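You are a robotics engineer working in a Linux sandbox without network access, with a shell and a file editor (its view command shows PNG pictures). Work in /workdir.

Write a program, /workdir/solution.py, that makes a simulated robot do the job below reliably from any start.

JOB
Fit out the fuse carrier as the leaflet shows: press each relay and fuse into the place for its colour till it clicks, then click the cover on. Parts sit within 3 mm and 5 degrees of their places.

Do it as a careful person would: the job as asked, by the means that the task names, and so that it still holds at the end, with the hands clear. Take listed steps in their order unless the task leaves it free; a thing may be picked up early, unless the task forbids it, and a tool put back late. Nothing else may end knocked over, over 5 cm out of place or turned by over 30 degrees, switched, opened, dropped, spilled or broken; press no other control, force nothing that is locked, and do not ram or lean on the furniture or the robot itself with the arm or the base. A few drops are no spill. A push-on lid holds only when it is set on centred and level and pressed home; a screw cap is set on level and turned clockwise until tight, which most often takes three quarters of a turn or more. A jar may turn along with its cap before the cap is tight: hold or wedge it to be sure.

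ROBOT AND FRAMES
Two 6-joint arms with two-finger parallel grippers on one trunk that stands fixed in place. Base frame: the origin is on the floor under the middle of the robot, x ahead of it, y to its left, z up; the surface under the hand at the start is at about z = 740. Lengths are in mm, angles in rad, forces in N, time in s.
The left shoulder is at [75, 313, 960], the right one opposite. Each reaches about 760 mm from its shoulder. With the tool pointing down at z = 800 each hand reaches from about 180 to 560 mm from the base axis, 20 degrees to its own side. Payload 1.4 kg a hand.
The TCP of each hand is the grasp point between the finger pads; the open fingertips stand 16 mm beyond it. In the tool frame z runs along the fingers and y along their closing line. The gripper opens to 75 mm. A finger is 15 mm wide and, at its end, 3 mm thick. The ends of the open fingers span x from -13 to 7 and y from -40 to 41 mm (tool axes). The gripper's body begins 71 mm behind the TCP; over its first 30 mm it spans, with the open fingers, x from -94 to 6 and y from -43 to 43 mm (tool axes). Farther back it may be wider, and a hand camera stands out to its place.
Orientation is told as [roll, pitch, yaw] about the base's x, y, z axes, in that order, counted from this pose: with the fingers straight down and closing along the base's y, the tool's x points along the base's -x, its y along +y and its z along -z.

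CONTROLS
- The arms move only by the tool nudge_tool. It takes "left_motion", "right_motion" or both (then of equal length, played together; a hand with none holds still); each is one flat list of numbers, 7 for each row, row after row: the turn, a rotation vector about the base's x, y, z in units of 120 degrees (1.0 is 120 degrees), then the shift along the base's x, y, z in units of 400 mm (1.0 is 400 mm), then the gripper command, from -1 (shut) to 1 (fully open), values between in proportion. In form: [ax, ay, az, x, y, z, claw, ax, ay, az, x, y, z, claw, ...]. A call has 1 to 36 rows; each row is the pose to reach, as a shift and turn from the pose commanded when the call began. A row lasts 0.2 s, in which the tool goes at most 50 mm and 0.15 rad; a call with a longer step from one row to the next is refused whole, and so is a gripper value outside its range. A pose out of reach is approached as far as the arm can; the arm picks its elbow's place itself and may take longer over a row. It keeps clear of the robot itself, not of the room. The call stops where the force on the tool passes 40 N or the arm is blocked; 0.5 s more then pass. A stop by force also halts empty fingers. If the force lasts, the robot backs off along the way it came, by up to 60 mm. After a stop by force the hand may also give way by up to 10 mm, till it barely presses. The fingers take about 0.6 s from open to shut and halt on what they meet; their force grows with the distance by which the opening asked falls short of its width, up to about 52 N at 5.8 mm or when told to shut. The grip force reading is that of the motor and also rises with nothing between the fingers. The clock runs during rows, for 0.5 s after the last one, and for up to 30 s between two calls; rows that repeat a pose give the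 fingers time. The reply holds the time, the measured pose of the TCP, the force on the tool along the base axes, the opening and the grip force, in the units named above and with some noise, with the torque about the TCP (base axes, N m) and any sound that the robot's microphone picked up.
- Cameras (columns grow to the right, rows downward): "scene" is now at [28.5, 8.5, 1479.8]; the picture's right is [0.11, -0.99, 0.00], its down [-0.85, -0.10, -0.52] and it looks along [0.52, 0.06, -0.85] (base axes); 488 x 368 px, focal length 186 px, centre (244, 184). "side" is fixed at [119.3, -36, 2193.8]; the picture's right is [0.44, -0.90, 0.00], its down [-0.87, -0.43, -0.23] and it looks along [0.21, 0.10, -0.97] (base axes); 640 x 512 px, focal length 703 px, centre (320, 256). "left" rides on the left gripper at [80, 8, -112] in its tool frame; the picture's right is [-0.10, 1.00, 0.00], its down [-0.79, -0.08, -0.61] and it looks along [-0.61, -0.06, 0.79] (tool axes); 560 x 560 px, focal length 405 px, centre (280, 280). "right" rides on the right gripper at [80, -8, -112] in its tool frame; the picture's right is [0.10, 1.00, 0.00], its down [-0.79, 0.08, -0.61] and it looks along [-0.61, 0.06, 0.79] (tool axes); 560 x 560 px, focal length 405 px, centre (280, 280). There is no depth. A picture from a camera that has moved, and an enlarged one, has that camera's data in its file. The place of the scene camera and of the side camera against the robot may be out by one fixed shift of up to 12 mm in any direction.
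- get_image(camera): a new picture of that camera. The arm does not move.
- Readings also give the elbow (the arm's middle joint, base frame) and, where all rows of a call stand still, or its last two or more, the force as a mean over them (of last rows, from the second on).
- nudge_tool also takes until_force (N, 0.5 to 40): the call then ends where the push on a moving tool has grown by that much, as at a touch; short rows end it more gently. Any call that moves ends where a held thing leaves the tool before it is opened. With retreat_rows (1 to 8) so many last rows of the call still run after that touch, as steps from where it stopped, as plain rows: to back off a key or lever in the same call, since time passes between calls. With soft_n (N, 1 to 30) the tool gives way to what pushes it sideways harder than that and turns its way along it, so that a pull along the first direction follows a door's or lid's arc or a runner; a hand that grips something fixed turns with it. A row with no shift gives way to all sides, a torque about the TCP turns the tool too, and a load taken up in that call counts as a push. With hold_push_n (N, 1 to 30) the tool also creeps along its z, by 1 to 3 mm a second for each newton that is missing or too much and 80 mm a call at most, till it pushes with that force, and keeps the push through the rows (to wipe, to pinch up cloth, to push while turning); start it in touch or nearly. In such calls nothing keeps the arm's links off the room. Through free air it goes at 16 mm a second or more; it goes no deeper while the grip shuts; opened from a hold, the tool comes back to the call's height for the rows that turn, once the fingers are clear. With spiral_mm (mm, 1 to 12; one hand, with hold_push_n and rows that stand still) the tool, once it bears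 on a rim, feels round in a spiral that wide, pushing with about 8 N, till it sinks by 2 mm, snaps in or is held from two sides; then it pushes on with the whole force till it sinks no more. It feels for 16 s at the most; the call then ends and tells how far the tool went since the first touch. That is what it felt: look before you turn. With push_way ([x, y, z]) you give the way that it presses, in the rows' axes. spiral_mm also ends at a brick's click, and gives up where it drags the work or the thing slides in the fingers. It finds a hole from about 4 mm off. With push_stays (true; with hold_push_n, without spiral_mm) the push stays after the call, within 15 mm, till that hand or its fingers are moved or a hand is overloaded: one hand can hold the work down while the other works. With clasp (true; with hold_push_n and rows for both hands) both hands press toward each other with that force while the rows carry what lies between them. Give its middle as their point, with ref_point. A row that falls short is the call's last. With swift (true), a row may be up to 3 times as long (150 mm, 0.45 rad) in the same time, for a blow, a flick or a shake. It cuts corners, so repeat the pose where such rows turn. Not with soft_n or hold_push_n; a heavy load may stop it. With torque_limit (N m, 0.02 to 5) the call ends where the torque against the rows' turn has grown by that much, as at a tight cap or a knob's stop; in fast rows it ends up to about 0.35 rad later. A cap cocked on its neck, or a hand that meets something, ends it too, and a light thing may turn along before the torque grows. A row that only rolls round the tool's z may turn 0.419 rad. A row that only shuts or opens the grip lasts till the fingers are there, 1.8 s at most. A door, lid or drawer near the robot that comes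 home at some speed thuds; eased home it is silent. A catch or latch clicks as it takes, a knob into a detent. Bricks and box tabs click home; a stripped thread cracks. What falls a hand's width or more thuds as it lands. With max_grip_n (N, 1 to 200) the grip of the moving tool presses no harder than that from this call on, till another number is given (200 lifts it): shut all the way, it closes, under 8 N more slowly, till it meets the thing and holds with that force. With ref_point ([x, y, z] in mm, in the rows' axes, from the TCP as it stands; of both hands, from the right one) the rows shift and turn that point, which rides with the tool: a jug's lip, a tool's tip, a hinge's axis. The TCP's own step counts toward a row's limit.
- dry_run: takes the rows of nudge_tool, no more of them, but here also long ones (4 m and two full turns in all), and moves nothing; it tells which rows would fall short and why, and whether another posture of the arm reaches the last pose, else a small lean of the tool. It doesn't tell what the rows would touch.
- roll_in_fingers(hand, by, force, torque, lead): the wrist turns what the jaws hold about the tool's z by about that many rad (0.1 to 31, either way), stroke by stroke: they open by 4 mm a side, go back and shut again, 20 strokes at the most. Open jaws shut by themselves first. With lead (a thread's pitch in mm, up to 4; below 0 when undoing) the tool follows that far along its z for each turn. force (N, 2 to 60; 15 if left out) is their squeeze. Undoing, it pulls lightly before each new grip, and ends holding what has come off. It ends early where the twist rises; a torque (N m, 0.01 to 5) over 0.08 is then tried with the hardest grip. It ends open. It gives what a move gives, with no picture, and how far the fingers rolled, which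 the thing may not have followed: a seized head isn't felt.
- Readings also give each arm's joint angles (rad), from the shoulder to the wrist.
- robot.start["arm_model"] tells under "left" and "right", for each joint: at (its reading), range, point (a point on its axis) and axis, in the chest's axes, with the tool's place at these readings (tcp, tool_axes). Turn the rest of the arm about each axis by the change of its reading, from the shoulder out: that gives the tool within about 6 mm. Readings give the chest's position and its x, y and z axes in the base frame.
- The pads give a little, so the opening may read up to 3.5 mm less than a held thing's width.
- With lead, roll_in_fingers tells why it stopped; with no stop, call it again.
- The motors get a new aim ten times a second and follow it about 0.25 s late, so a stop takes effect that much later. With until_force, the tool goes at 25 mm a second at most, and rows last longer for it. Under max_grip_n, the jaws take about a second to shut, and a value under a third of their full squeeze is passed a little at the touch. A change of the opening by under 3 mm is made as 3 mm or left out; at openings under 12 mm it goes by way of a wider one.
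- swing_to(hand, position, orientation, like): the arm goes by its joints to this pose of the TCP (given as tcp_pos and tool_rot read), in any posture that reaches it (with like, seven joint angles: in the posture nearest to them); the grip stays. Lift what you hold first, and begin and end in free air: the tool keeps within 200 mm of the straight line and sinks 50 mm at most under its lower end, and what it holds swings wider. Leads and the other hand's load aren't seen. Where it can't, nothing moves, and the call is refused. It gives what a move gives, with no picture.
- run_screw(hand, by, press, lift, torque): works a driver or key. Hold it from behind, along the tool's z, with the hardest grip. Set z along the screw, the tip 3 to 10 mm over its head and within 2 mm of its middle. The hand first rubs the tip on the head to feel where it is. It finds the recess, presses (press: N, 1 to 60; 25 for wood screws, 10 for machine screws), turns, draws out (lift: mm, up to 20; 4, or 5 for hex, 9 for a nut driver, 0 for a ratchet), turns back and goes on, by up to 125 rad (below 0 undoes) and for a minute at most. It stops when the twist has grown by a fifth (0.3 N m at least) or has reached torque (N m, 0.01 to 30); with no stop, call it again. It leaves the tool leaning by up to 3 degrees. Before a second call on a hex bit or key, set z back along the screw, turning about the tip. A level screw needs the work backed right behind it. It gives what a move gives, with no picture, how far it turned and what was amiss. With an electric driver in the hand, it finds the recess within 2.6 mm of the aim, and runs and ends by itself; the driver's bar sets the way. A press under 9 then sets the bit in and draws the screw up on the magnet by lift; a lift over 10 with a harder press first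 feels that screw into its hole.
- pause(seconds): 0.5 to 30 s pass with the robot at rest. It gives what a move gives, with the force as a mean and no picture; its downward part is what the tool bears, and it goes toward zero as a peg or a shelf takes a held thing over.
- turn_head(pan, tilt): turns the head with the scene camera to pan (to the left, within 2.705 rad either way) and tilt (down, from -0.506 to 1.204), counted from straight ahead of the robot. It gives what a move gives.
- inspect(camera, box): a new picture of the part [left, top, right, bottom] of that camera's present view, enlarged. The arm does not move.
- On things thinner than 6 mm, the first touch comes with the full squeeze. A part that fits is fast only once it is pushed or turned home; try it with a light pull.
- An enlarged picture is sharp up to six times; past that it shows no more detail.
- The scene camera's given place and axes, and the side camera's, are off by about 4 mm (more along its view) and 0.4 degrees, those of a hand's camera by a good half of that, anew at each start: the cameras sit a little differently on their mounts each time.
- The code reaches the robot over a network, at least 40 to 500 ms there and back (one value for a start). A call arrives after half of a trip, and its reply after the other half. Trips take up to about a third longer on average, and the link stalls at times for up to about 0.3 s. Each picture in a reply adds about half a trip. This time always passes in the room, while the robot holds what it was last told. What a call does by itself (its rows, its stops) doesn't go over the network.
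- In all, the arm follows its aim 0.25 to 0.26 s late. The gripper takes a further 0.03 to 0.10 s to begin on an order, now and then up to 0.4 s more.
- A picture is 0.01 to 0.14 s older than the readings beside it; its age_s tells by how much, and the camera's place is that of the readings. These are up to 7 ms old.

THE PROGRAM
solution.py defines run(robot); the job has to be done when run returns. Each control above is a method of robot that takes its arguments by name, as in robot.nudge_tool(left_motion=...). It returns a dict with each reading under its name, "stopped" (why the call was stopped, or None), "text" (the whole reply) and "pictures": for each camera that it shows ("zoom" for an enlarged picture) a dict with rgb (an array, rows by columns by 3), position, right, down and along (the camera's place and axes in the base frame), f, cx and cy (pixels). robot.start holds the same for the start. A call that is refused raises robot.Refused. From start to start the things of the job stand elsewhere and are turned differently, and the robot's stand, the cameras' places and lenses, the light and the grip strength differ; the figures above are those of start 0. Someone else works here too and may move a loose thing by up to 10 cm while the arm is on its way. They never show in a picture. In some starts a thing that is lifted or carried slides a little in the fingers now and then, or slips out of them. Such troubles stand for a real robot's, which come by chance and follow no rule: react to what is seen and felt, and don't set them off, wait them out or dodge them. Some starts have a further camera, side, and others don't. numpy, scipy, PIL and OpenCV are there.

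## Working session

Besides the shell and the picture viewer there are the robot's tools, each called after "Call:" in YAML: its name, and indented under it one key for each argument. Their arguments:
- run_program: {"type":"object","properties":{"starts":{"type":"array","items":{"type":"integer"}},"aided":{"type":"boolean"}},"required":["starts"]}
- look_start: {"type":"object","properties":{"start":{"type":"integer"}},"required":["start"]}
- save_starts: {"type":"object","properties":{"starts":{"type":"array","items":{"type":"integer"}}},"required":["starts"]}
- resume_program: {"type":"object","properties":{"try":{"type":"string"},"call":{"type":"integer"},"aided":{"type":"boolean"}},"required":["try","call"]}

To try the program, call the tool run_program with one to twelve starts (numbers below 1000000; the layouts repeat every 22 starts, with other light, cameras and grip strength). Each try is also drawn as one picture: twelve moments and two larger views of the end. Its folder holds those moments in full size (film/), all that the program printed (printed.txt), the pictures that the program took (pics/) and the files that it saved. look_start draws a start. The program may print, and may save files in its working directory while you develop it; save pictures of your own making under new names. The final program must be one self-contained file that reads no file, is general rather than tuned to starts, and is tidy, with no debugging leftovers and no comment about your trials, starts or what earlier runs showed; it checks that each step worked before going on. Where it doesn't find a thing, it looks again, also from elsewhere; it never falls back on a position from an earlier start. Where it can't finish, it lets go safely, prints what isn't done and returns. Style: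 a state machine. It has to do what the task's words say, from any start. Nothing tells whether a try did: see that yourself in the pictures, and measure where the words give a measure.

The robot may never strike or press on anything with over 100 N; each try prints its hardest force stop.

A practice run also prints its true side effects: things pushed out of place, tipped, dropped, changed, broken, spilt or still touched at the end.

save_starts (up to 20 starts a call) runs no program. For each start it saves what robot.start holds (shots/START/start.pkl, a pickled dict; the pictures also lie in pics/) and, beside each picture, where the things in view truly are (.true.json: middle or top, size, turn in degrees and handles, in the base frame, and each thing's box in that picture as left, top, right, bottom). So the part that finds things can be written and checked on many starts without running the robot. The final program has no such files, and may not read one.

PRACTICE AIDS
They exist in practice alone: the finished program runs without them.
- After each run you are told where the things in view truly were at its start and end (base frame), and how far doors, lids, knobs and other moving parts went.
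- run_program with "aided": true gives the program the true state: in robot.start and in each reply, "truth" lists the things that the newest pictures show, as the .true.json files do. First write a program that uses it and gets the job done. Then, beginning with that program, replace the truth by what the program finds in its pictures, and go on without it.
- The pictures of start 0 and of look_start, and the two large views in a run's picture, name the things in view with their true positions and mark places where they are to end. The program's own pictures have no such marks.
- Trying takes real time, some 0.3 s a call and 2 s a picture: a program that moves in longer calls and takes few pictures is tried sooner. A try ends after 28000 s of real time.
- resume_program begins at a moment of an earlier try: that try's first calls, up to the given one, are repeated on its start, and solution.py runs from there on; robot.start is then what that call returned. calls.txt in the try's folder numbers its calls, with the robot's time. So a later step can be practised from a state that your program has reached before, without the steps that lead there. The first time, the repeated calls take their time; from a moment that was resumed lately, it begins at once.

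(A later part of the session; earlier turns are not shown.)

```bash
cd /workdir && cat src/j_scene.py src/h_robot.py
```

```text
# ---------------------------------------------------------------- the scene

TABLE_HEIGHT = 740.0   # roughly; the carrier gives the exact height
COVER_SEAT = -8.0
CARRIER_SOLIDS = [Solid.around(np.vstack([corners((-124.7, 124.7), (-57.2, 57.2), 0),
                                          corners((-130, 130), (-63, 63), (-9, -CARRIER_HEIGHT))])),
                  Solid.block(153.5, 70, -CARRIER_HEIGHT, 4 - CARRIER_HEIGHT)]
BOLTS = [Solid.block(6, 6, 4, 10).at(shift(spot)) for spot in corners((-143, 143), (-52, 52), -CARRIER_HEIGHT)]
TRUNK = [Solid.around(corners((-150, 150), (-400, 400), (860, 902))), Solid.around(corners((-90, 90), (-90, 90), (900, 1600)))]
NEAR_TRUNK = [solid.grown(22) for solid in TRUNK]
WORK_AREA = corners((150, 900), (-760, 760), TABLE_HEIGHT)


@dataclass(eq=False)
class Thing:
    shape: Shape
    colour: str
    frame: np.ndarray
    support: float = 1.0
    setbacks: int = 0

    @property
    def middle(self):
        return place(self.frame, self.shape.middle)

    def solids(self):
        return [LEAFLET_STAND.at(self.frame)] if self.shape is LEAFLET else self.shape.solids(self.frame)


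@dataclass(eq=False)
class Socket:
    """A place on the carrier, with the part that the leaflet asks for and its step there."""
    name: str
    shape: Shape
    colour: str
    seat: np.ndarray
    step: int
    filled: bool = False    # a part stands in it
    clicked: bool = False
    home: bool = False      # and that part has been seen to sit right
    landings: int = 0
    presses: int = 0
    setbacks: float = 0

    def depth(self, frame):
        """How far all of the part's blades, or its whole rim, are in at a pose in the carrier's frame."""
        points = self.shape.corners
        return -place(frame, points[points[:, 2] < points[:, 2].min() + 0.1])[:, 2].max()


class Scene:
    """Where everything is, as last seen."""

    def __init__(self, carrier):
        self.carrier = carrier
        self.things = []     # all that lies loose
        self.sockets = []
        self.dismissed = []  # patches of colour that turned out to be no part
        self.refuted = []    # things that a close look didn't bear out
        self.overview = None

    @property
    def table(self):
        return self.carrier[2, 3] - CARRIER_HEIGHT

    def all_of(self, shape, colour=None):
        return [thing for thing in self.things if thing.shape is shape and colour in (None, thing.colour)]

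    def carrier_moved(self, carrier):
        """Calibration has found the carrier's true pose; all that was seen beside it goes along."""
        for thing in self.things:
            thing.frame = carrier @ inverse(self.carrier) @ thing.frame
        self.carrier = carrier

    def solids(self, but=None, opaque=False):
        """All that stands on the table, but for one thing or the part in one socket."""
        out = [solid.at(self.carrier) for solid in CARRIER_SOLIDS + BOLTS]
        for socket in self.sockets:
            if socket.filled and socket is not but:
                out += socket.shape.solids(self.carrier @ socket.seat)[:1 if opaque else 2]
        for thing in self.things:
            if thing is not but:
                out += thing.solids()[:1 if opaque and thing.shape is COVER else None]
        return out

    def obstacles(self, but=None):
        return self.solids(but) + NEAR_TRUNK + [Solid.block(3000, 3000, self.table - 300, self.table)]

    def tops(self):
        """The bodies on whose flat tops a part can come to lie."""
        return ([solid.at(self.carrier) for solid in CARRIER_SOLIDS]
                + [thing.solids()[-1] for thing in self.things if thing.shape in RACKS + [COVER]])

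    def level_under(self, point):
        levels = [top.corners[:, 2].max() for top in self.tops()]
        return max([self.table] + [level for level, top in zip(levels, self.tops())
                                   if top.distance(np.r_[point[:2], level - 1]) < 0])

    def bare(self, points, view=None):
        """Whether a view, or else the head's last one, shows bare table under each point."""
        view = view or self.overview
        pixels = view.pixels(points * (1, 1, 0) + EZ * self.table)
        colours = sample(view.rgb, pixels[..., None, :] + corners((-2, 0, 2), (-2, 0, 2), 0)[:, :2]).mean(-2)
        return view.shows(pixels) & (likeness(colours.reshape(1, -1, 3), "table").reshape(points.shape[:-1]) > 0.5)

    def on_table(self, view, spot, blockers):
        """Whether a spot is mostly surrounded by table and by the things known to be on it."""
        ring = spot + place(turn(2, np.arange(16) * np.pi / 8), 48 * EX)
        ring = ring[view.shows(view.pixels(ring)) & ~hidden_by(blockers, ring, view.eye, 0)]
        return len(ring) > 4 and (self.bare(ring, view) | hidden_by(self.solids(), ring, view.eye, 5)).mean() > 0.55

    def settled(self, shape, frame, view):
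        """A seen pose made level if it nearly is, and put onto what bears it; from afar, along the line of sight."""
        middle = place(frame, shape.middle)
        up = frame[:3, :3] @ np.round(frame[2, :3])
        if up[2] > np.cos(4 * DEG) * length(up):
            frame = shift(middle) @ from_twist(np.r_[0, 0, 0, np.cross(up, EZ)]) @ shift(-middle) @ frame
        levels = [self.table, self.level_under(middle) if shape in RESTS else self.table]
        rise = min((level - place(frame, shape.corners)[:, 2].min() for level in levels), key=abs)
        way = view.eye - middle if view.camera == "scene" else EZ
        return shift(way * np.clip(rise, -5, 5) / way[2]) @ frame

    def identify(self, view, pixel, shapes, colour, blockers, but=None):
        """Which of these shapes fits best at a pixel, and its fit."""
        best = None, Fit(np.eye(4), -np.inf, 0, 0, 0)
        others = self.solids(but, opaque=True)
        for shape in shapes:
            levels, leaning = {self.table}, False
            spot = view.on_level(pixel, self.table + shape.middle[2])
            if shape in RESTS:
                levels = {top.corners[:, 2].max() for top in self.tops()} | levels
                levels = [z for z in levels if self.level_under(view.on_level(pixel, z + 8)) == z] or [self.table]
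                spot = view.on_level(pixel, min(levels) + 8)
                leaning = clearance(others, spot - 4 * EZ) < shape.radius
            patch = Patch(view, spot, 1.3 * shape.radius + 16, colour, others + blockers)
            frames = [frame for level in levels for frame in lying_poses(shape, view, pixel, level, leaning)]
            fit = patch.search(shape, frames, self.looseness(shape))
            if shape not in RESTS:
                fit = patch.refine(shape, fit.frame, self.looseness(shape), 0.08 * shape.radius)
            if fit.score > best[1].score:
                best = shape, fit
        return best

    @staticmethod
    def looseness(shape):
        tilt = 0.06 if shape in RESTS else 0.003
        return spread_of((0.2 * shape.radius, 0.2 * shape.radius, 1.5), (tilt, tilt, 0.3))

    def refit(self, view, thing, blockers):
        """Look for a known thing near where it was."""
        shape = thing.shape
        patch = Patch(view, thing.middle, 1.3 * shape.radius + 16, thing.colour, self.solids(thing, True) + blockers)
        return patch.refine(shape, thing.frame, self.looseness(shape), 3 + 0.02 * shape.radius)

    def update(self, view, blockers):
        """Follow the known things in a wide view, drop those that have gone, and find the others."""
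        for thing in list(self.things):
            if view.shows(view.pixels(thing.middle)):
                fit = self.refit(view, thing, blockers)
                if fit.shown > 0.35 and (fit.support < 0.3 or fit.fill < 0.35):
                    trace("gone", thing.shape.name, thing.colour, thing.middle, fit.support, fit.fill, fit.shown)
                    self.things.remove(thing)
                    self.dismissed.clear()
                elif fit.shown > 0.7 and length(place(fit.frame, thing.shape.middle) - thing.middle) > 4:
                    thing.frame = self.settled(thing.shape, fit.frame, view)
        self.discover(view, blockers)

    def review(self, view, colour, blockers):
        """Make out anew the loose parts of one colour in a hand's view, and any others that aren't known."""
        self.things = [thing for thing in self.things if thing.colour != colour or not view.shows(view.pixels(thing.middle))
                       or hidden_by(blockers + self.solids(thing, True), thing.middle, view.eye, 0)]
        self.dismissed.clear()
        self.discover(view, blockers)

    def examine(self, view, thing, blockers):
        """The fit of a known thing in a close view, however it lies there now; None if it has gone."""
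        fit = self.refit(view, thing, blockers)
        shown = fit.shown
        if fit.support < 0.7 or shown < 0.7:
            _, other = self.identify(view, view.pixels(thing.middle), [thing.shape], thing.colour, blockers, thing)
            fit = other if other.score > fit.score + 3 else fit
        trace("  examined", fit.score, fit.support, fit.fill, fit.shown)
        if fit.support > 0.4 and fit.support + fit.fill > 0.75 and fit.shown > 0.2:
            return fit
        if shown < 0.35:
            raise Setback("the thing is hidden from here")
        return None

    def discover(self, view, blockers):
        """Find the things in a view that aren't known yet."""
        smooth = blur(view.rgb, 1)
        for shape, colour, least, most in ((LEAFLET, "paper", 2e4, 9e5), (RACKS[0], "wood", 3e3, 4e4),
                                           (RACKS[1], "wood", 2e3, 4e4), (COVER, "dark", 400, 3000)):
            if not self.all_of(shape):
                for pixel in self.unexplained(view, smooth, colour, least, most, blockers)[:8]:
                    if self.adopt(view, pixel, [shape], colour, blockers):
                        break
        for colour in BRIGHT_COLOURS:
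            for pixel in self.unexplained(view, smooth, colour, 60, 3500, blockers):
                self.adopt(view, pixel, [FUSE, RELAY], colour, blockers)
        for pixel in self.unexplained(view, smooth, "dark", 150, 3500, blockers):
            self.adopt(view, pixel, [RELAY], "black", blockers)

    def unexplained(self, view, smooth, colour, least, most, blockers):
        """Pixels in the work area with a patch of a colour that no known thing accounts for."""
        if colour in BRIGHT_COLOURS:
            known = [s.shape.body.at(self.carrier @ s.seat) for s in self.sockets if s.filled and s.colour == colour]
            known += [t.solids()[0] for t in self.things if t.colour == colour or t.shape is LEAFLET]
        else:
            known = self.solids(opaque=True)
        mask = (likeness(smooth, colour) > 0.5) & (view.outline([s.grown(2) for s in known] + blockers) == 0)
        side = max(2, round({"paper": 6, "dark": 5}.get(colour, 2) * view.scale(self.carrier[:3, 3])))
        mask = cv2.morphologyEx(mask.astype(np.uint8), cv2.MORPH_OPEN, np.ones((min(side, 15),) * 2))
        if colour == "paper":
            mask = cv2.morphologyEx(mask, cv2.MORPH_CLOSE, np.ones((min(3 * side, 45),) * 2))
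        level = self.table + (LEAFLET.middle[2] if colour == "paper" else 10)
        pixels = blobs(view, mask, least, most, EZ * level)
        return [pixel for pixel in pixels
                if (abs(view.on_level(pixel, level) - WORK_AREA.mean(0)) < np.ptp(WORK_AREA, axis=0) / 2 + 60 * EX)[:2].all()]

    def adopt(self, view, pixel, shapes, colour, blockers):
        """Take what lies at a pixel into the scene if it has one of these shapes."""
        ray = view.on_level(pixel, self.table)
        if any(kind == (shapes, colour) and length(ray - spot) < 5 for kind, spot in self.dismissed):
            return False
        if shapes[0] in RESTS and not self.on_table(view, view.on_level(pixel, self.table + 8), blockers):
            return False
        shape, fit = self.identify(view, pixel, shapes, colour, blockers)
        thing = Thing(shape, colour, self.settled(shape, fit.frame, view), fit.support)
        ruled_out = [t.solids()[0] for t in self.refuted if view.camera == "scene" and (t.shape, t.colour) == (shape, colour)]
        good = (fit.support > 0.48 and fit.fill > 0.5 and fit.shown > 0.2 and fit.score > 30 * fit.shown
                and clearance(self.solids() + ruled_out, thing.middle) > 0)
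        trace("  found" if good else "  no", shape.name, colour, thing.middle, fit.score, fit.support, fit.fill, fit.shown)
        if good:
            self.things.append(thing)
        else:
            self.dismissed.append(((shapes, colour), ray))
        return good
# --------------------------------------------------------------- the robot

FULL_OPENING = 75.0
ROW_SHIFT, ROW_TURN, MOST_ROWS = 45.0, 0.135, 36
ROW_UNITS = np.array([400.0] * 3 + [120 * DEG] * 3)
# Prior spread of what is calibrated: joint offsets, sag, play, the camera's seat and the arm's stand.
ARM_PRIOR = np.array([[0.02, 0.02, 0.02, 0.05, 0.06, 0.06],
                      [1e-5, 0.01, 0.01, 0.01, 0.005, 1e-5],
                      [0.002, 0.001, 0.001, 0.002, 0.003, 0.003],
                      [2.0, 2.0, 5.0, 0.004, 0.004, 0.004],
                      [4.0, 4.0, 2.0, 0.008, 0.008, 1e-5]])
# How far each joint rests short of its aim, without and with its load: always, and against the way that it went.
DROOP = np.array([[0.0, 2.3, -3.4, 0.5, 0.0, 0.0], [0.0, -4.0, 2.5, -2.8, -3.0, 0.0]]) / 1000
FRICTION = np.array([[3.3, 6.1, 3.1, 5.0, 3.6, 4.8], [0.0, 8.5, 3.3, 2.8, 8.4, 0.0]]) / 1000


def camera_pose(picture):
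    axes = np.column_stack([picture["right"], picture["down"], picture["along"]])
    return pose(Rotation.from_matrix(axes).as_matrix(), picture["position"])


class Arm:
    """One arm's latest readings, and what calibration says about its true pose."""

    def __init__(self, name, start):
        self.name = name
        chest = pose(np.transpose(start["chest axes"]), start["chest position"])
        axis, shoulder = place(chest, start["arm_model"][name]["point"][:2])
        self.base = np.array([axis[0], axis[1], shoulder[2]])
        self.drawn_stand = shift(self.base)
        self.errors = np.zeros_like(ARM_PRIOR)
        self.drift = np.zeros(6)   # the way that each joint last went, from -1 to 1
        self.joints = None
        self.read(start)
        self.aim = self.joints     # where the motors are told to go
        self.adrift = True         # at the start and after a stop, that is only roughly known
        self.troubles = []         # postures in which a step has failed
        self.opening = self.width
        self.drawn_mount = inverse(forward(self.drawn_stand, self.joints)) @ camera_pose(start["pictures"][name])
        self.hand = Hand(self.drawn_mount)
        self.part = None           # what the hand holds
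        self.hold = None           # and its pose in the tool frame

    def read(self, reply):
        turned = pose(Rotation.from_euler("xyz", reply[self.name + "_tool_rot"]).as_matrix())
        self.note_pose(shift(reply[self.name + "_tcp_pos"]) @ turned @ POINTING_DOWN)
        self.width, self.posture = reply[self.name + "_width"], reply[self.name + "_joint angles"]
        self.force = np.array(reply[self.name + "_contact_force"])  # DEV
        self.torque = np.array(reply[self.name + "_ft_torque"]) * 1000  # DEV

    def note_pose(self, reading):
        joints = solve_joints(self.drawn_stand, reading)
        if self.joints is not None:
            self.drift = np.clip(self.drift + (joints - self.joints) / 0.002, -1, 1)
        self.joints = joints

    def misreading(self, joints, drift=0.0):
        return self.errors[0] + self.errors[1] * gravity_load(self.drawn_stand, joints) + self.errors[2] * drift

    def frames_at(self, joints, drift=0.0):
        return link_frames(self.stand, joints + self.misreading(joints, drift))

    def tool_at(self, joints, drift=0.0):
        return self.frames_at(joints, drift)[-1]

    def joints_for(self, tool):
        """The readings at which the tool truly has this pose."""
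        joints = solve_joints(self.stand, tool)
        return joints - self.misreading(joints - self.errors[0])

    @property
    def tool(self):
        return self.tool_at(self.joints, self.drift)

    def solids(self, joints=None, loaded=False):
        """The bulk of the hand, of the arm's links and, if asked for, of what it holds."""
        frames = self.frames_at(self.joints if joints is None else joints, self.drift)
        load = self.part.shape.solids(frames[-1] @ self.hold) if loaded and self.part else []
        return self.hand.solids(self.spread, frames[-1]) + [link.at(f) for link, f in zip(LINKS, frames[1:])] + load

    @property
    def spread(self):
        """How far apart the pads are; on a held thing the opening reads less than that."""
        if self.part is None:
            return self.width
        return (self.part.shape.high - self.part.shape.low)[np.abs(self.hold[1, :3]).argmax()]

    def lag(self, joints, way):
        load = gravity_load(self.drawn_stand, joints)
        return DROOP[0] + DROOP[1] * load + (FRICTION[0] + FRICTION[1] * abs(load)) * way

    def awkwardness(self, joints):
        """A cost for postures near those that failed and near the joints' ends; infinite beyond the ends."""
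        room = np.minimum(joints - JOINT_LOW, JOINT_HIGH - joints)
        cost = np.exp(-np.maximum(room, 0) / (0.1, 0.1, 0.3, 0.1, 0.1, 0.1)).sum(-1)
        cost += sum(0.7 * np.exp(-(length(joints - trouble) / 0.4) ** 2) for trouble in self.troubles)
        return np.where(room.min(-1) > 0.015, cost, np.inf)

    def strain(self, joints, point, force):
        """How far the soft joints must be aimed past a posture to push straight down at a point."""
        return -force * jacobian(self.stand, joints + self.misreading(joints), point)[2] / STIFFNESS

    @property
    def mount(self):
        return self.drawn_mount @ from_twist(self.errors[3])

    @property
    def stand(self):
        return self.drawn_stand @ from_twist(self.errors[4])


class Rig:
    """The robot's controls, in terms of joint paths and calibrated pictures."""

    def __init__(self, robot):
        self.robot = robot
        self.arms = [Arm(name, robot.start) for name in ("left", "right")]
        self.lenses = dict(robot.start["pictures"])
        self.balance = {camera: np.ones(3) for camera in self.lenses}
        self.head_error = np.eye(4)
        self.reply = robot.start
        self.clicks = 0

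    def other(self, arm):
        return self.arms[arm is self.arms[0]]

    def call(self, control, **arguments):
        try:
            reply = getattr(self.robot, control)(**arguments)
        except self.robot.Refused as refusal:
            raise Setback(f"{control} was refused: {refusal}") from refusal
        if "left_tcp_pos" in reply:
            self.reply = reply
            for arm in self.arms:
                arm.read(reply)
        self.clicks += any(sound in reply["text"] for sound in ("click", "snap"))
        return reply

    # Pictures

    def lens(self, camera, frame=None):
        """A camera's whole field of view, as it stands or at a given pose, without a new picture."""
        picture = self.lenses[camera]
        if frame is None:
            arm = next((a for a in self.arms if a.name == camera), None)
            frame = arm.tool @ arm.mount if arm else camera_pose(picture) @ self.head_error
        return View(camera, picture["rgb"], picture["f"], np.array([picture["cx"], picture["cy"]]) - 0.5, frame)

    def picture(self, camera, box=None):
        """A new picture of a camera's view, or of a box in it, with its colour cast taken out."""
        if box is None:
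            picture = self.call("get_image", camera=camera)["pictures"][camera]
        else:
            picture = self.call("inspect", camera=camera, box=[round(v) for v in box])["pictures"]["zoom"]
        view = View(camera, np.float32(picture["rgb"] * self.balance[camera]), picture["f"],
                    np.array([picture["cx"], picture["cy"]]) - 0.5, camera_pose(picture) @ self.head_error)
        for arm in self.arms:
            if arm.name == camera:
                arm.note_pose(camera_pose(picture) @ inverse(arm.drawn_mount))
                view.frame = arm.tool @ arm.mount
        return view

    def look(self, camera, points=None):
        """A new picture, enlarged as far as still shows the given points, and exposed for the table."""
        box = None
        if points is not None:
            lens = self.lens(camera)
            pixels = np.clip(lens.pixels(points), 0, lens.size)
            size = lens.size * np.clip((np.ptp(pixels, axis=0) / lens.size).max(), 1 / 6, 1)
            corner = np.round(np.clip((pixels.min(0) + pixels.max(0) - size) / 2, 0, lens.size - np.ceil(size)))
            box = np.r_[corner, corner + size]
        view = self.picture(camera, box)
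        small = cv2.resize(view.rgb, None, fx=0.2, fy=0.2, interpolation=cv2.INTER_AREA)
        table = small[likeness(small, "table") > 0.5, 1]
        if len(table) > 0.04 * small.size:
            view.rgb *= np.clip(TABLE_COLOUR[1] / np.percentile(table, 60), 0.7, 1.4)
        trace("view", view, self)
        return view

    def panorama(self, points, zoom=5):
        """One sharp head picture of all these points, put together from enlarged ones."""
        wide = self.look("scene")
        pixels = np.clip(wide.pixels(points), 0, wide.size - 1)
        tile = wide.size // zoom
        low = np.minimum(np.floor(pixels.min(0)), wide.size - tile)
        span = np.maximum(np.ceil(pixels.max(0)) - low, tile)
        size = tuple((span * zoom).astype(int))
        whole = View("scene", None, wide.focal * zoom, (wide.centre - low + 0.5) * zoom - 0.5, wide.frame)

        def enlarged(view, image):
            factor = whole.focal / view.focal
            return cv2.warpAffine(image, np.column_stack([np.eye(2) * factor, whole.centre - view.centre * factor]), size)

        whole.rgb = enlarged(wide, wide.rgb)
        starts = [np.linspace(0, s - t, int(np.ceil((s - 2) / (t - 2)))) for s, t in zip(span, tile)]
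        for corner in np.round(low + np.column_stack(grid(*starts))):
            view = self.picture("scene", np.r_[corner, corner + tile])
            inside = enlarged(view, np.ones(view.rgb.shape[:2], np.float32)) > 0.999
            sharp = enlarged(view, view.rgb)[inside]
            whole.rgb[inside] = sharp * whole.rgb[inside].mean(0, float) / sharp.mean(0, float)
        trace("view", whole, self)
        return whole

    def balance_on_table(self, views, level, blockers):
        """Set a camera's colour balance from the table in some of its pictures."""
        spots = corners(np.arange(250, 700, 12), np.arange(-450, 450, 12), level)
        colours = np.vstack([sample(blur(view.rgb, 1.5), view.pixels(spots))[
            view.shows(view.pixels(spots)) & ~hidden_by(blockers, spots, view.eye, 12)] for view in views])
        if len(colours) > 20:
            lit = colours[colours.sum(1) >= np.percentile(colours.sum(1), 25)]
            self.balance[views[0].camera] *= TABLE_COLOUR / np.median(lit, axis=0)

    def turn_head(self, pan, tilt):
        self.call("turn_head", pan=float(pan), tilt=float(tilt))
        self.call("pause", seconds=0.5)
        self.lenses["scene"] = self.call("get_image", camera="scene")["pictures"]["scene"]

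    # Motion

    def send(self, arm, aims, **options):
        """Aim the joints at each of these in turn; tells why the arm stopped, if it did."""
        rows, last = [], arm.aim
        for aim in np.clip(aims, JOINT_LOW - (0, 0, 0.08, 0.01, 0, 0.02), JOINT_HIGH + (0, 0, 0, 0.01, 0, 0.02)):
            for count in itertools.count(1):
                stretch = np.linspace(last, aim, count + 1)
                tools = forward(arm.drawn_stand, stretch)
                steps = offset_between(tools[:-1], tools[1:])
                if length(steps[:, :3]).max() < ROW_SHIFT and length(steps[:, 3:]).max() < ROW_TURN:
                    break
            rows.extend(stretch[1:])
            last = aim
        for first in range(0, len(rows), MOST_ROWS):
            batch = np.array(rows[first:first + MOST_ROWS])
            offsets = offset_between(forward(arm.drawn_stand, arm.aim), forward(arm.drawn_stand, batch)) / ROW_UNITS
            claw = np.full(len(batch), np.clip(2 * arm.opening / FULL_OPENING - 1, -1, 1))
            motion = np.column_stack([offsets[:, 3:], offsets[:, :3], claw]).ravel().tolist()
            reply = self.call("nudge_tool", **{arm.name + "_motion": motion}, **options)
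            arm.aim = batch[-1]
            if reply["stopped"] or f"{arm.name} hand out of reach" in reply["text"]:
                stopped = reply["stopped"] or "the arm can't go there"
                trace("  stopped", arm.name, stopped)
                arm.aim, arm.adrift = arm.joints, True
                return stopped
        return None

    def follow(self, arm, path, strain=0.0):
        """Go along a joint path, leading each joint by its lag."""
        path = np.atleast_2d(path)
        steps = np.diff(np.vstack([arm.joints, path]), axis=0)
        ways = list(itertools.accumulate(steps / 0.004, lambda way, step: np.clip(way + step, -1, 1), initial=0))[1:]
        return self.send(arm, path + arm.lag(path, np.array(ways)) + strain)

    def glide(self, arm, tool, pace=8.0, force=0.0):
        """Move the tool in a straight line, `pace` mm a row, bearing down with a force, and ease it to rest."""
        start = arm.tool_at(arm.joints)
        offset = offset_between(start, tool)
        span = max(length(offset[:3]), 150 * length(offset[3:]), 1.0)
        left = [0.0, 0.4]
        while left[-1] < span:
            left.append(left[-1] + min(left[-1] + 0.2, pace))
        tools = moved(start, (1 - np.array(left[-2::-1]) / span)[:, None] * offset)
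        path = arm.joints_for(tools)
        strain = [arm.strain(joints, place(at, FINGERTIP), force) for joints, at in zip(path, tools)] if force else 0.0
        return self.follow(arm, path, strain)

    def push(self, arm, tool, point, force):
        """From a touch, push straight down through a point toward a pose of the tool, and ease off again."""
        rising = np.linspace(0, 1, min(int(force / 1.5) + 2, 16))
        shares = np.r_[rising[1:], 1, 1, rising[:0:-4], 0]
        path = np.tile(arm.joints_for(tool), (len(shares), 1))
        return self.follow(arm, path, np.outer(shares, arm.strain(arm.joints, point, force)))

    def anchor(self, arm):
        """In free air, tell the arm its aim outright, so that shifts count from a known pose again."""
        tool = forward(arm.drawn_stand, arm.aim)
        turned = Rotation.from_matrix((tool @ inverse(POINTING_DOWN))[:3, :3])
        with contextlib.suppress(Setback):
            self.call("swing_to", hand=arm.name, position=tool[:3, 3].tolist(),
                      orientation=turned.as_euler("xyz").tolist(), like=list(arm.posture))
            arm.adrift = False

    def set_opening(self, arm, opening, **options):
        arm.opening = opening
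        return self.send(arm, [arm.aim], **options)
```

```bash
cd /workdir && sed -n 300,340p src/l_job.py; cat src/k_planner.py
```

```text
                                  for k, spot in enumerate(FUSE_PLACES)]
                scene.sockets.append(Socket("cover", COVER, "dark", shift(COVER_SEAT * EZ), 3))
                return State.CHOOSE
        self.turn_head()
        self.align_head()
        self.survey()
        raise Setback("the leaflet can't be read")

    def choose(self):
        """Take the next empty place in the leaflet's order, and the thing for it that is easiest to get."""
        scene = self.scene
        empty = [socket for socket in scene.sockets if not socket.home]
        if not empty or max(socket.setbacks for socket in empty) > MOST_SETBACKS:
            return State.FINISH
        self.survey()
        self.socket = socket = min(empty, key=lambda s: (s.step, s.setbacks // 4))
        things = scene.all_of(socket.shape, socket.colour)
        if not things:
            return State.SEARCH
        steps = self.planner.steps_to_go(socket)
        self.thing = min(things, key=lambda t: min(self.planner.pick(t, steps)[1], 9) + t.setbacks - 4 * t.support)
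        return State.APPROACH

    def search(self):
        """Look with the hands' cameras where the head can't see."""
        scene, socket = self.scene, self.socket
        spots = list(place(scene.carrier, [(-90, 85, -35), (90, 85, -35), (0, 0, 0), (-170, 0, -35), (170, 0, -35)]))
        spots += [thing.middle + 40 * EX for thing in scene.things if thing.shape in RACKS + [COVER]]
        spots += list(corners((220, 420, 620), (-550, -200, 200, 550), scene.table))
        for spot in spots:
            arm = min(self.rig.arms, key=lambda a: length(spot - a.base))
            self.park(self.rig.other(arm))
            joints = self.planner.vantage(arm, spot, (240, 380), lambda _, sights: -4 * sights[:, 2])
            if joints is not None:
                self.travel(arm, joints)
                scene.review(self.rig.look(arm.name), socket.colour, self.blockers(arm.name))
                if things := scene.all_of(socket.shape, socket.colour):
                    self.thing = things[0]
                    return State.APPROACH
        raise Setback(f"no {socket.colour} {socket.shape.name} is to be seen")

# ----------------------------------------------------------------- planning

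HALF_TURNS = np.array([np.eye(4), turn(2, np.pi)])   # every part fits either way round
STANDOFF = 32.0   # how far short of its goal a hand stops to look
SIDE_GRIP = (58 * DEG, 215 * DEG)   # grips that leave a part's top free for the other hand


class Grips:
    """Ways to hold a thing, each as the tool's pose in the thing's frame."""

    def __init__(self, shape, tools):
        self.shape, self.tools = shape, tools
        self.axis = np.abs(tools[:, :3, 1]).argmax(1)   # along which the fingers close
        self.width = (shape.high - shape.low)[self.axis]
        self.angle = np.arctan2(tools[:, 2, 0], -tools[:, 2, 2])   # 0 straight from the top
        self.from_top = abs(self.angle) < 42 * DEG
        self.from_side = (self.angle - SIDE_GRIP[0]) % (2 * np.pi) < SIDE_GRIP[1] - SIDE_GRIP[0]
        pad = corners(np.arange(-9, 7.1, 1.0), 0, np.arange(1.5, 15.6, 1.0))
        pad = pad[FINGER[0].distance(pad + EY) < 0.01]
        self.bite = (shape.body.distance(place(tools, pad)) < 0).mean(1)   # the pad's share that bears

    @staticmethod
    def usual(shape):
        angles = np.arange(-60, 31, 6) if shape is COVER else np.arange(-180, 180, 7.5)
        depths = {FUSE: (3.2, 1.8, 0), RELAY: (1, -3), COVER: (6, 2)}[shape]
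        quarter, angle, depth = grid(np.arange(4) * np.pi / 2, angles * DEG, depths)
        spot = shape.middle - vectors(z=2.5 * np.sin(angle) ** 2 * (shape is not COVER))
        return Grips(shape, turn(2, quarter) @ shift(spot) @ turn(1, angle) @ POINTING_DOWN
                     @ shift(vectors(z=depth) - FINGERTIP))


GRIPS = {shape: Grips.usual(shape) for shape in (FUSE, RELAY, COVER)}
LOAD_SKIN = {shape: np.vstack([skin(piece, 30 if shape is COVER else 12) for piece in shape.pieces]) for shape in GRIPS}


def load_skin(arm):
    return place(arm.hold, LOAD_SKIN[arm.part.shape]) if arm.part else None


def backed(tool, distance=STANDOFF):
    return tool @ shift(-distance * EZ)


def raised(tool, height):
    return shift(height * EZ) @ tool


def cheapest(costs, surcharge, most=400, batch=16):
    """The index with the least cost once a slow surcharge is added, and that cost; None if there is none."""
    order = np.argsort(costs)[:min(most, np.isfinite(costs).sum())]
    best = None, np.inf
    for first in range(0, len(order), batch):
        chosen = order[first:first + batch]
        if costs[chosen[0]] > best[1] - 0.02:
            break
        totals = costs[chosen] + surcharge(chosen)
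        if totals.min() < best[1]:
            best = chosen[totals.argmin()], totals.min()
    return best


def crowding(room, ample=5.0):
    """A cost for little room; infinite for none."""
    return np.where(room > 0, np.maximum(1 - room / ample, 0) ** 2, np.inf)


@dataclass
class Reach:
    """A planned pose of one hand on a thing."""
    arm: Arm
    grip: np.ndarray   # the tool's pose in the thing's frame
    opening: float
    frame: np.ndarray = None   # where the thing is to be, if not where it is now
    force: float = 0.0         # with which shut fingertips bear down to slide it


class Planner:
    """Finds grips, postures and paths that are in reach and clear of everything."""

    def __init__(self, rig, scene):
        self.rig, self.scene = rig, scene
        self.random = np.random.default_rng(0)

    def room(self, arm, joints, width, obstacles, load=None):
        """The room to spare between an arm and the obstacles, for each posture."""
        frames = arm.frames_at(joints)
        hand = arm.hand.skin(width)
        margins = np.minimum(0.07 * (FINGERTIP[2] - hand[:, 2]), 10) + 0.5
        rooms = [clearance(obstacles, place(frames[-1], hand)) - margins]
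        rooms += [clearance(obstacles, place(frame, points)) - 8 for frame, points in zip(frames[2:], LINK_SKINS)]
        if load is not None:
            rooms.append(clearance(obstacles, place(frames[-1], load)) - 1)
        return np.concatenate(rooms, -1).min(-1)

    def path(self, arm, goal):
        """A joint path through free air."""
        obstacles = self.scene.obstacles() + self.rig.other(arm).solids(loaded=True)

        def lifted(joints, height):
            tool = arm.tool_at(joints)
            inward = unit((arm.base - tool[:3, 3]) * (1, 1, 0))
            return np.clip(arm.joints_for(shift((EZ + 0.2 * inward) * height) @ tool), JOINT_LOW + 0.05, JOINT_HIGH - 0.05)

        def shortfall(stops):
            parts = [np.linspace(a, b, int(np.abs(b - a).max() / 0.05) + 2) for a, b in zip(stops, stops[1:])]
            joints = np.vstack(parts)
            room = self.room(arm, joints, arm.width, obstacles, load_skin(arm))
            way = np.r_[0, np.cumsum(length(np.diff(forward(arm.stand, joints)[:, :3, 3], axis=0)))]
            return (np.minimum(np.minimum(room[0] + 0.2 * way, room[-1] + 0.2 * (way[-1] - way)) - 4, 18) - room).max()

        ends = np.array([arm.joints, goal])
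        routes = [[]] + [[lifted(end, height) for end, height in zip(ends, heights) if height]
                         for heights in ((0, 60), (60, 0), (60, 60), (130, 130))]
        routes += [[lifted(ends[0], 60 * (k % 2)), ends.mean(0) + self.random.normal((0, -0.4, 0.2, 0, 0, 0), 0.3),
                    lifted(goal, 60 * (k // 2 % 2))] for k in range(24)]
        best = np.inf, None
        for route in routes:
            route = [np.clip(stop, JOINT_LOW + 0.02, JOINT_HIGH - 0.02) for stop in route] + [goal]
            best = min(best, (shortfall([arm.joints] + route), route), key=lambda pair: pair[0])
            if best[0] <= 0:
                break
        trace("  path", arm.name, len(best[1]), best[0])
        if best[0] > 10:
            raise Setback("no clear path")
        return best[1]

    def vantage(self, arm, point, distances, liking):
        """A posture in which the hand's camera sees a point past the fingers; `liking` rates joints and sight lines."""
        count = 1500
        yaw, pitch, roll = self.random.uniform((-2.0, -0.8, -0.7), (2.0, 0.6, 0.7), (count, 3)).T
        turned = turn(2, heading(point - arm.base) + yaw) @ turn(1, pitch) @ turn(0, roll) @ POINTING_DOWN
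        sights = place(turned, unit(np.array([-0.33, 0, 0.95])))
        eyes = point - sights * self.random.uniform(*distances, (count, 1))
        joints = arm.joints_for(shift(eyes - place(turned, arm.mount[:3, 3])) @ turned)
        obstacles = self.scene.obstacles() + self.rig.other(arm).solids()
        index, _ = cheapest(0.3 * arm.awkwardness(joints) - liking(joints, sights),
                            lambda some: crowding(self.room(arm, joints[some], arm.width, obstacles) - 24))
        return None if index is None else joints[index]

    def seatings(self, arm, grips, socket):
        """For each grip, the cost of pressing the part home with it, and the seat's pose that goes with that."""
        seats = socket.seat @ HALF_TURNS
        costs = np.full((2, len(grips.tools)), np.inf)
        obstacles = self.scene.obstacles(socket) if socket.shape is not COVER else NEAR_TRUNK + [
            solid for leaflet in self.scene.all_of(LEAFLET) for solid in leaflet.solids()]
        for seat, cost in zip(seats, costs):
            tools = self.scene.carrier @ seat @ grips.tools
            joints = arm.joints_for(tools)
            rough = (2 * arm.awkwardness(joints) + arm.awkwardness(arm.joints_for(raised(tools, 50))) + 1 - grips.bite
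                     + grips.angle ** 2 + 0.3 * (grips.width > 50))
            for width in set(grips.width):
                some = np.isfinite(rough) & grips.from_top & (grips.width == width) & (joints[:, 2] > ELBOW_BEND + 0.4)
                cost[some] = rough[some] + crowding(self.room(arm, joints[some], width + 8, obstacles))
        return costs.min(0), seats[costs.argmin(0)]

    def steps_to_go(self, socket):
        """For each arm and usual grip, about how many more holds it takes to seat the part."""
        grips = GRIPS[socket.shape]
        seatings = {arm: self.seatings(arm, grips, socket)[0] for arm in self.rig.arms}
        crosswise = {arm: np.array([costs[grips.axis != axis].min() for axis in (0, 1)])[grips.axis]
                     for arm, costs in seatings.items()}
        steps = {}
        for arm in self.rig.arms:
            taken = crosswise[self.rig.other(arm)]
            options = [0.3 * seatings[arm], np.where(np.isfinite(np.minimum(taken, crosswise[arm])), 3.0, 5.0)]
            if socket.shape is not COVER:
                options.append(np.where(grips.from_side, np.minimum(1 + 0.2 * taken, 3), np.inf)
                               + np.maximum(80 * DEG - abs(grips.angle), 0))
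            if socket.shape is RELAY:
                options.append(np.where(grips.from_top, 2.5, np.inf))
            steps[arm] = np.min(options, 0)
        return steps

    def pick(self, thing, steps, frame=None, most=400):
        """The best way to pick a thing up where it lies, or at a given pose, and its cost."""
        grips, frame = GRIPS[thing.shape], thing.frame if frame is None else frame
        obstacles = self.scene.obstacles(thing)
        ground = [obstacles.pop()] + thing.shape.solids(frame)[1:] * (thing.shape is COVER)
        tools, body = frame @ grips.tools, place(frame, thing.shape.body.corners)
        screens = [solid for solid in self.scene.solids(thing, opaque=True) if solid.distance(body).min() < 120]
        best = None, np.inf
        for arm, gap in itertools.product(self.rig.arms, (6.0, 3.0)):
            joints, before = arm.joints_for(tools), arm.joints_for(backed(tools))

            def surcharge(some):
                eyes = place(backed(tools[some]), arm.mount[None, :3, 3])
                out = 3 * hidden_by(screens, body, eyes).mean(1) ** 2
                for width in set(grips.width[some]):
                    same = grips.width[some] == width
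                    at, off, opening = joints[some[same]], before[some[same]], width + 2 * gap
                    out[same] += (1.5 * crowding(self.room(arm, np.array([at, off]), opening, obstacles).min(0))
                                  + crowding(self.room(arm, at, opening, ground) + 0.5, 0.5))
                return out

            costs = (steps[arm] + 0.6 * (arm.awkwardness(joints) + arm.awkwardness(before)) + 0.4 * (gap < 5)
                     + 0.2 / np.maximum(grips.bite, 1e-3) + 2 * (1 + tools[:, 2, 2]))
            costs[(grips.bite < 0.15) | (tools[:, 2, 2] > -0.45)] = np.inf
            index, cost = cheapest(np.where(costs < best[1], costs, np.inf), surcharge, most)
            if cost < best[1]:
                best = Reach(arm, grips.tools[index], grips.width[index] + 2 * gap), cost
        return best

    def put_down(self, arm, steps):
        """A free spot on the table for the held thing, from where it can be picked up best."""
        thing, grips = arm.part, GRIPS[arm.part.shape]
        shape, scene = thing.shape, self.scene
        spots = corners(np.arange(230, 700, 22), np.arange(-560, 561, 22), scene.table)
        ring = place(turn(2, np.arange(8) * np.pi / 4), 60 * EX)
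        free = clearance(scene.solids(), spots + 3 * EZ, 80)
        keep = (free > min(shape.radius + 8, 65)) & scene.bare(spots) & (
            scene.bare(spots[:, None] + ring) | (clearance(scene.solids(), spots[:, None] + ring, 80) < 70)).all(1)
        if not keep.any():
            raise Setback("no free spot on the table")
        rests = np.array([rest @ half for rest in RESTS.get(shape, [np.eye(4)]) for half in HALF_TURNS])
        rests = rests[(rests @ inverse(arm.hold))[:, 2, 2] < -0.45]
        count = 9000
        spot, rest = self.random.choice(np.flatnonzero(keep), count), self.random.choice(rests, count)
        frames = shape.resting(shift(spots[spot]) @ turn(2, self.random.uniform(0, 2 * np.pi, count)) @ rest
                               @ shift(-shape.middle), scene.table)
        tools = frames @ inverse(arm.hold)
        joints = arm.joints_for(tools)
        costs = (arm.awkwardness(joints) + arm.awkwardness(arm.joints_for(raised(tools, STANDOFF))) - free[spot] / 100
                 + length(spots[spot] - (350, 0, scene.table)) / 800 + 1.2 * (shape is FUSE) * (abs(rest[:, 2, 0]) < 0.9))
        onward = np.full(count, 9.0)
        for picker in self.rig.arms:
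            square = (np.abs(np.sin(2 * grips.angle)) < 0.01) | (grips.angle < 0) & grips.from_top
            order = np.argsort(np.where(square, steps[picker] - 0.01 * grips.bite, np.inf))[:square.sum()]
            _, firsts = np.unique(grips.tools[order, :3, :3].round(2) + 0.0, axis=0, return_index=True)
            for index in order[firsts]:
                tools = frames @ grips.tools[index]
                some = np.isfinite(costs) & (tools[:, 2, 2] < -0.75) & (onward > steps[picker][index])
                effort = steps[picker][index] + picker.awkwardness(picker.joints_for(tools[some]))
                onward[some] = np.minimum(onward[some], effort)
        solids = scene.solids()

        def surcharge(some):
            return (crowding(self.room(arm, joints[some], arm.width + 14, solids + NEAR_TRUNK), 15)
                    + crowding(self.room(arm, joints[some], arm.width, scene.obstacles()[-1:]) + 3, 1)
                    + crowding(clearance(solids, place(frames[some], LOAD_SKIN[shape])).min(1) - 8, 25))

        index, cost = cheapest(costs + onward, surcharge, 3000, 64)
        trace("  put down", cost, onward[index or 0])
        if index is None:
            raise Setback("no free spot in reach")
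        return frames[index]

    def handover(self, giver, wanted):
        """Where the other hand can take the held part with one of the usual grips, rated by `wanted`."""
        taker, shape = self.rig.other(giver), giver.part.shape
        grips, held = GRIPS[shape], Grips(shape, inverse(giver.hold)[None])
        giving = [solid for width in held.width[0] + np.array([0, 10]) for solid in giver.hand.solids(width, held.tools[0])]
        wanted = np.where(grips.axis != held.axis[0], wanted, np.inf)
        for index in np.flatnonzero(np.isfinite(wanted)):
            tool, opening = grips.tools[index], grips.width[index] + 12
            leaving = place(np.array([backed(held.tools[0], d) for d in (0, 20, 45)]), giver.hand.skin(held.width[0]))
            gap = min(clearance(giving, place(np.array([tool, backed(tool)]), taker.hand.skin(opening))).min(),
                      clearance(taker.hand.solids(opening, tool), leaving).min())
            wanted[index] += 2 * crowding(gap, 6)
        count = 30000
        spots = self.random.uniform((260, -260, 60), (520, 260, 200), (count, 3)) + EZ * self.scene.table
        yaw, pitch, roll = self.random.uniform((-1.4, -1.5, -np.pi), (1.4, 0.3, np.pi), (count, 3)).T
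        tools = (shift(spots) @ turn(2, heading(spots - giver.base) + yaw) @ turn(1, pitch) @ turn(2, roll)
                 @ POINTING_DOWN)
        gives, frames = giver.joints_for(tools), tools @ giver.hold
        base = (giver.awkwardness(gives) + giver.awkwardness(giver.joints_for(backed(tools, 45)))
                + (spots[:, 2] - self.scene.table) / 200
                + 1 - clearance(self.scene.tops(), spots * (1, 1, 0) + EZ * (self.scene.table + 2), 70) / 70)
        gives, frames, base = (a[np.isfinite(base)] for a in (gives, frames, base))
        obstacles = self.scene.obstacles()
        best = None, np.inf
        for index in np.argsort(wanted)[:min(6, np.isfinite(wanted).sum())]:
            tools, opening = frames @ grips.tools[index], grips.width[index] + 12
            takes = taker.joints_for(np.array([tools, backed(tools)]))

            def surcharge(some):
                apart = [min(self.room(taker, takes[:, k], opening, giver.solids(gives[k])[-len(LINKS):]).min(),
                             self.room(giver, gives[k], giver.width, taker.solids(takes[0, k])[-len(LINKS):])) for k in some]
                return crowding(np.min([self.room(taker, takes[:, some], opening, obstacles).min(0), apart,
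                                        self.room(giver, gives[some], giver.width, obstacles)], 0) - 10, 15)

            costs = wanted[index] + base + taker.awkwardness(takes).sum(0)
            choice, cost = cheapest(np.where(costs < best[1], costs, np.inf), surcharge, 200)
            if cost < best[1]:
                best = Reach(taker, grips.tools[index], opening, frames[choice]), cost
        trace("  handover", best[1], np.sort(wanted)[:3])
        return best[0]

    def touch(self, thing, frames, obstacles, way=None):
        """How shut fingertips can bear on a thing at each of these poses: on its top, or from behind to push it one way."""
        body, solids = place(thing.frame, thing.shape.body.corners), thing.solids()
        if way is None:
            column = vectors(*thing.middle[:2], np.linspace(thing.middle[2], body[:, 2].max(), 60))
            points = column[solids[0].distance(column) < 0.01][-1:]
        else:
            line = thing.middle - np.outer(np.arange(0, 200, 7), way)
            line[:, 2] = min(solid.corners[:, 2].min() for solid in solids) + 4
            points = line[np.flatnonzero(clearance(solids, line) < 5).max(initial=0) + 1:][:3]
        best = None, np.inf
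        for arm in self.rig.arms:
            spot, yaw, lean, roll = grid(range(len(points)), np.arange(-20, 21, 20) * DEG, np.arange(0, 71, 4) * DEG,
                                         np.arange(-110, 111, 22) * DEG)
            turned = turn(2, heading(thing.middle - arm.base) + yaw) @ turn(1, -lean) @ turn(2, roll) @ POINTING_DOWN
            ends = place(turned, corners((-3, 6), (-2.5, 2.5), FINGERTIP[2]))
            bearing = np.exp(ends[..., 2:].min(1, keepdims=True) - ends[..., 2:])
            tools = shift(points[spot] - (ends * bearing).sum(1) / bearing.sum(1)) @ turned
            joints = arm.joints_for(np.array(frames)[:, None] @ inverse(thing.frame) @ tools)
            costs = arm.awkwardness(joints).sum(0) + lean ** 2 + 0.1 * abs(roll) + 0.2 * spot
            if way is None and len(frames) > 1:   # only the pads' ends have the friction to drag with
                costs[abs(turned[:, 2, 1]) > 0.5] = np.inf

            def surcharge(some):
                beside = 40 if way is None else clearance(solids, place(tools[some], arm.hand.skin(0))).min(1)
                return crowding(self.room(arm, joints[:, some], 0, obstacles).min(0) + 2) + crowding(beside - 2, 2)

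            index, cost = cheapest(costs, surcharge)
            if cost < best[1]:
                best = Reach(arm, inverse(thing.frame) @ tools[index], 0.0, frames[-1], 3.0 * (way is None)), cost
        return best[0]

    def drag(self, thing, steps):
        """How to slide a thing with the fingertips to where it can be picked up, or at least nearer."""
        solids, obstacles = self.scene.solids(thing), self.scene.obstacles(thing)
        points = place(thing.frame, LOAD_SKIN[thing.shape])
        tight = min(clearance(solids, points).min() - 1.5, 2)
        angle, far = grid(np.arange(24) * np.pi / 12, (20, 40, 80, 130))
        ways = vectors(np.cos(angle), np.sin(angle))
        moves = ways * far[:, None]
        gaps = clearance(solids, points + (np.linspace(0, 1, 12)[:, None, None] * moves)[..., None, :]).min(-1)
        away = np.min([length((thing.middle + moves - arm.base)[:, :2]) for arm in self.rig.arms], 0)
        costs = np.maximum(away - 450, 0) / 100 + abs(far - 40) / 200 - gaps[-1] / 20 + 3 * (gaps.min(0) < tight)
        fallback = None
        for index in np.argsort(costs)[:14]:
            stroke = np.linspace(0, far[index] + 12, 4)   # the soft arm trails its aim
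            frames = shift(np.outer(stroke, ways[index])) @ thing.frame
            reach = self.touch(thing, frames, obstacles) or self.touch(thing, frames, obstacles, ways[index])
            if reach and self.pick(thing, steps, shift(moves[index]) @ thing.frame, 60)[0]:
                return reach
            fallback = fallback or reach
        return fallback
```

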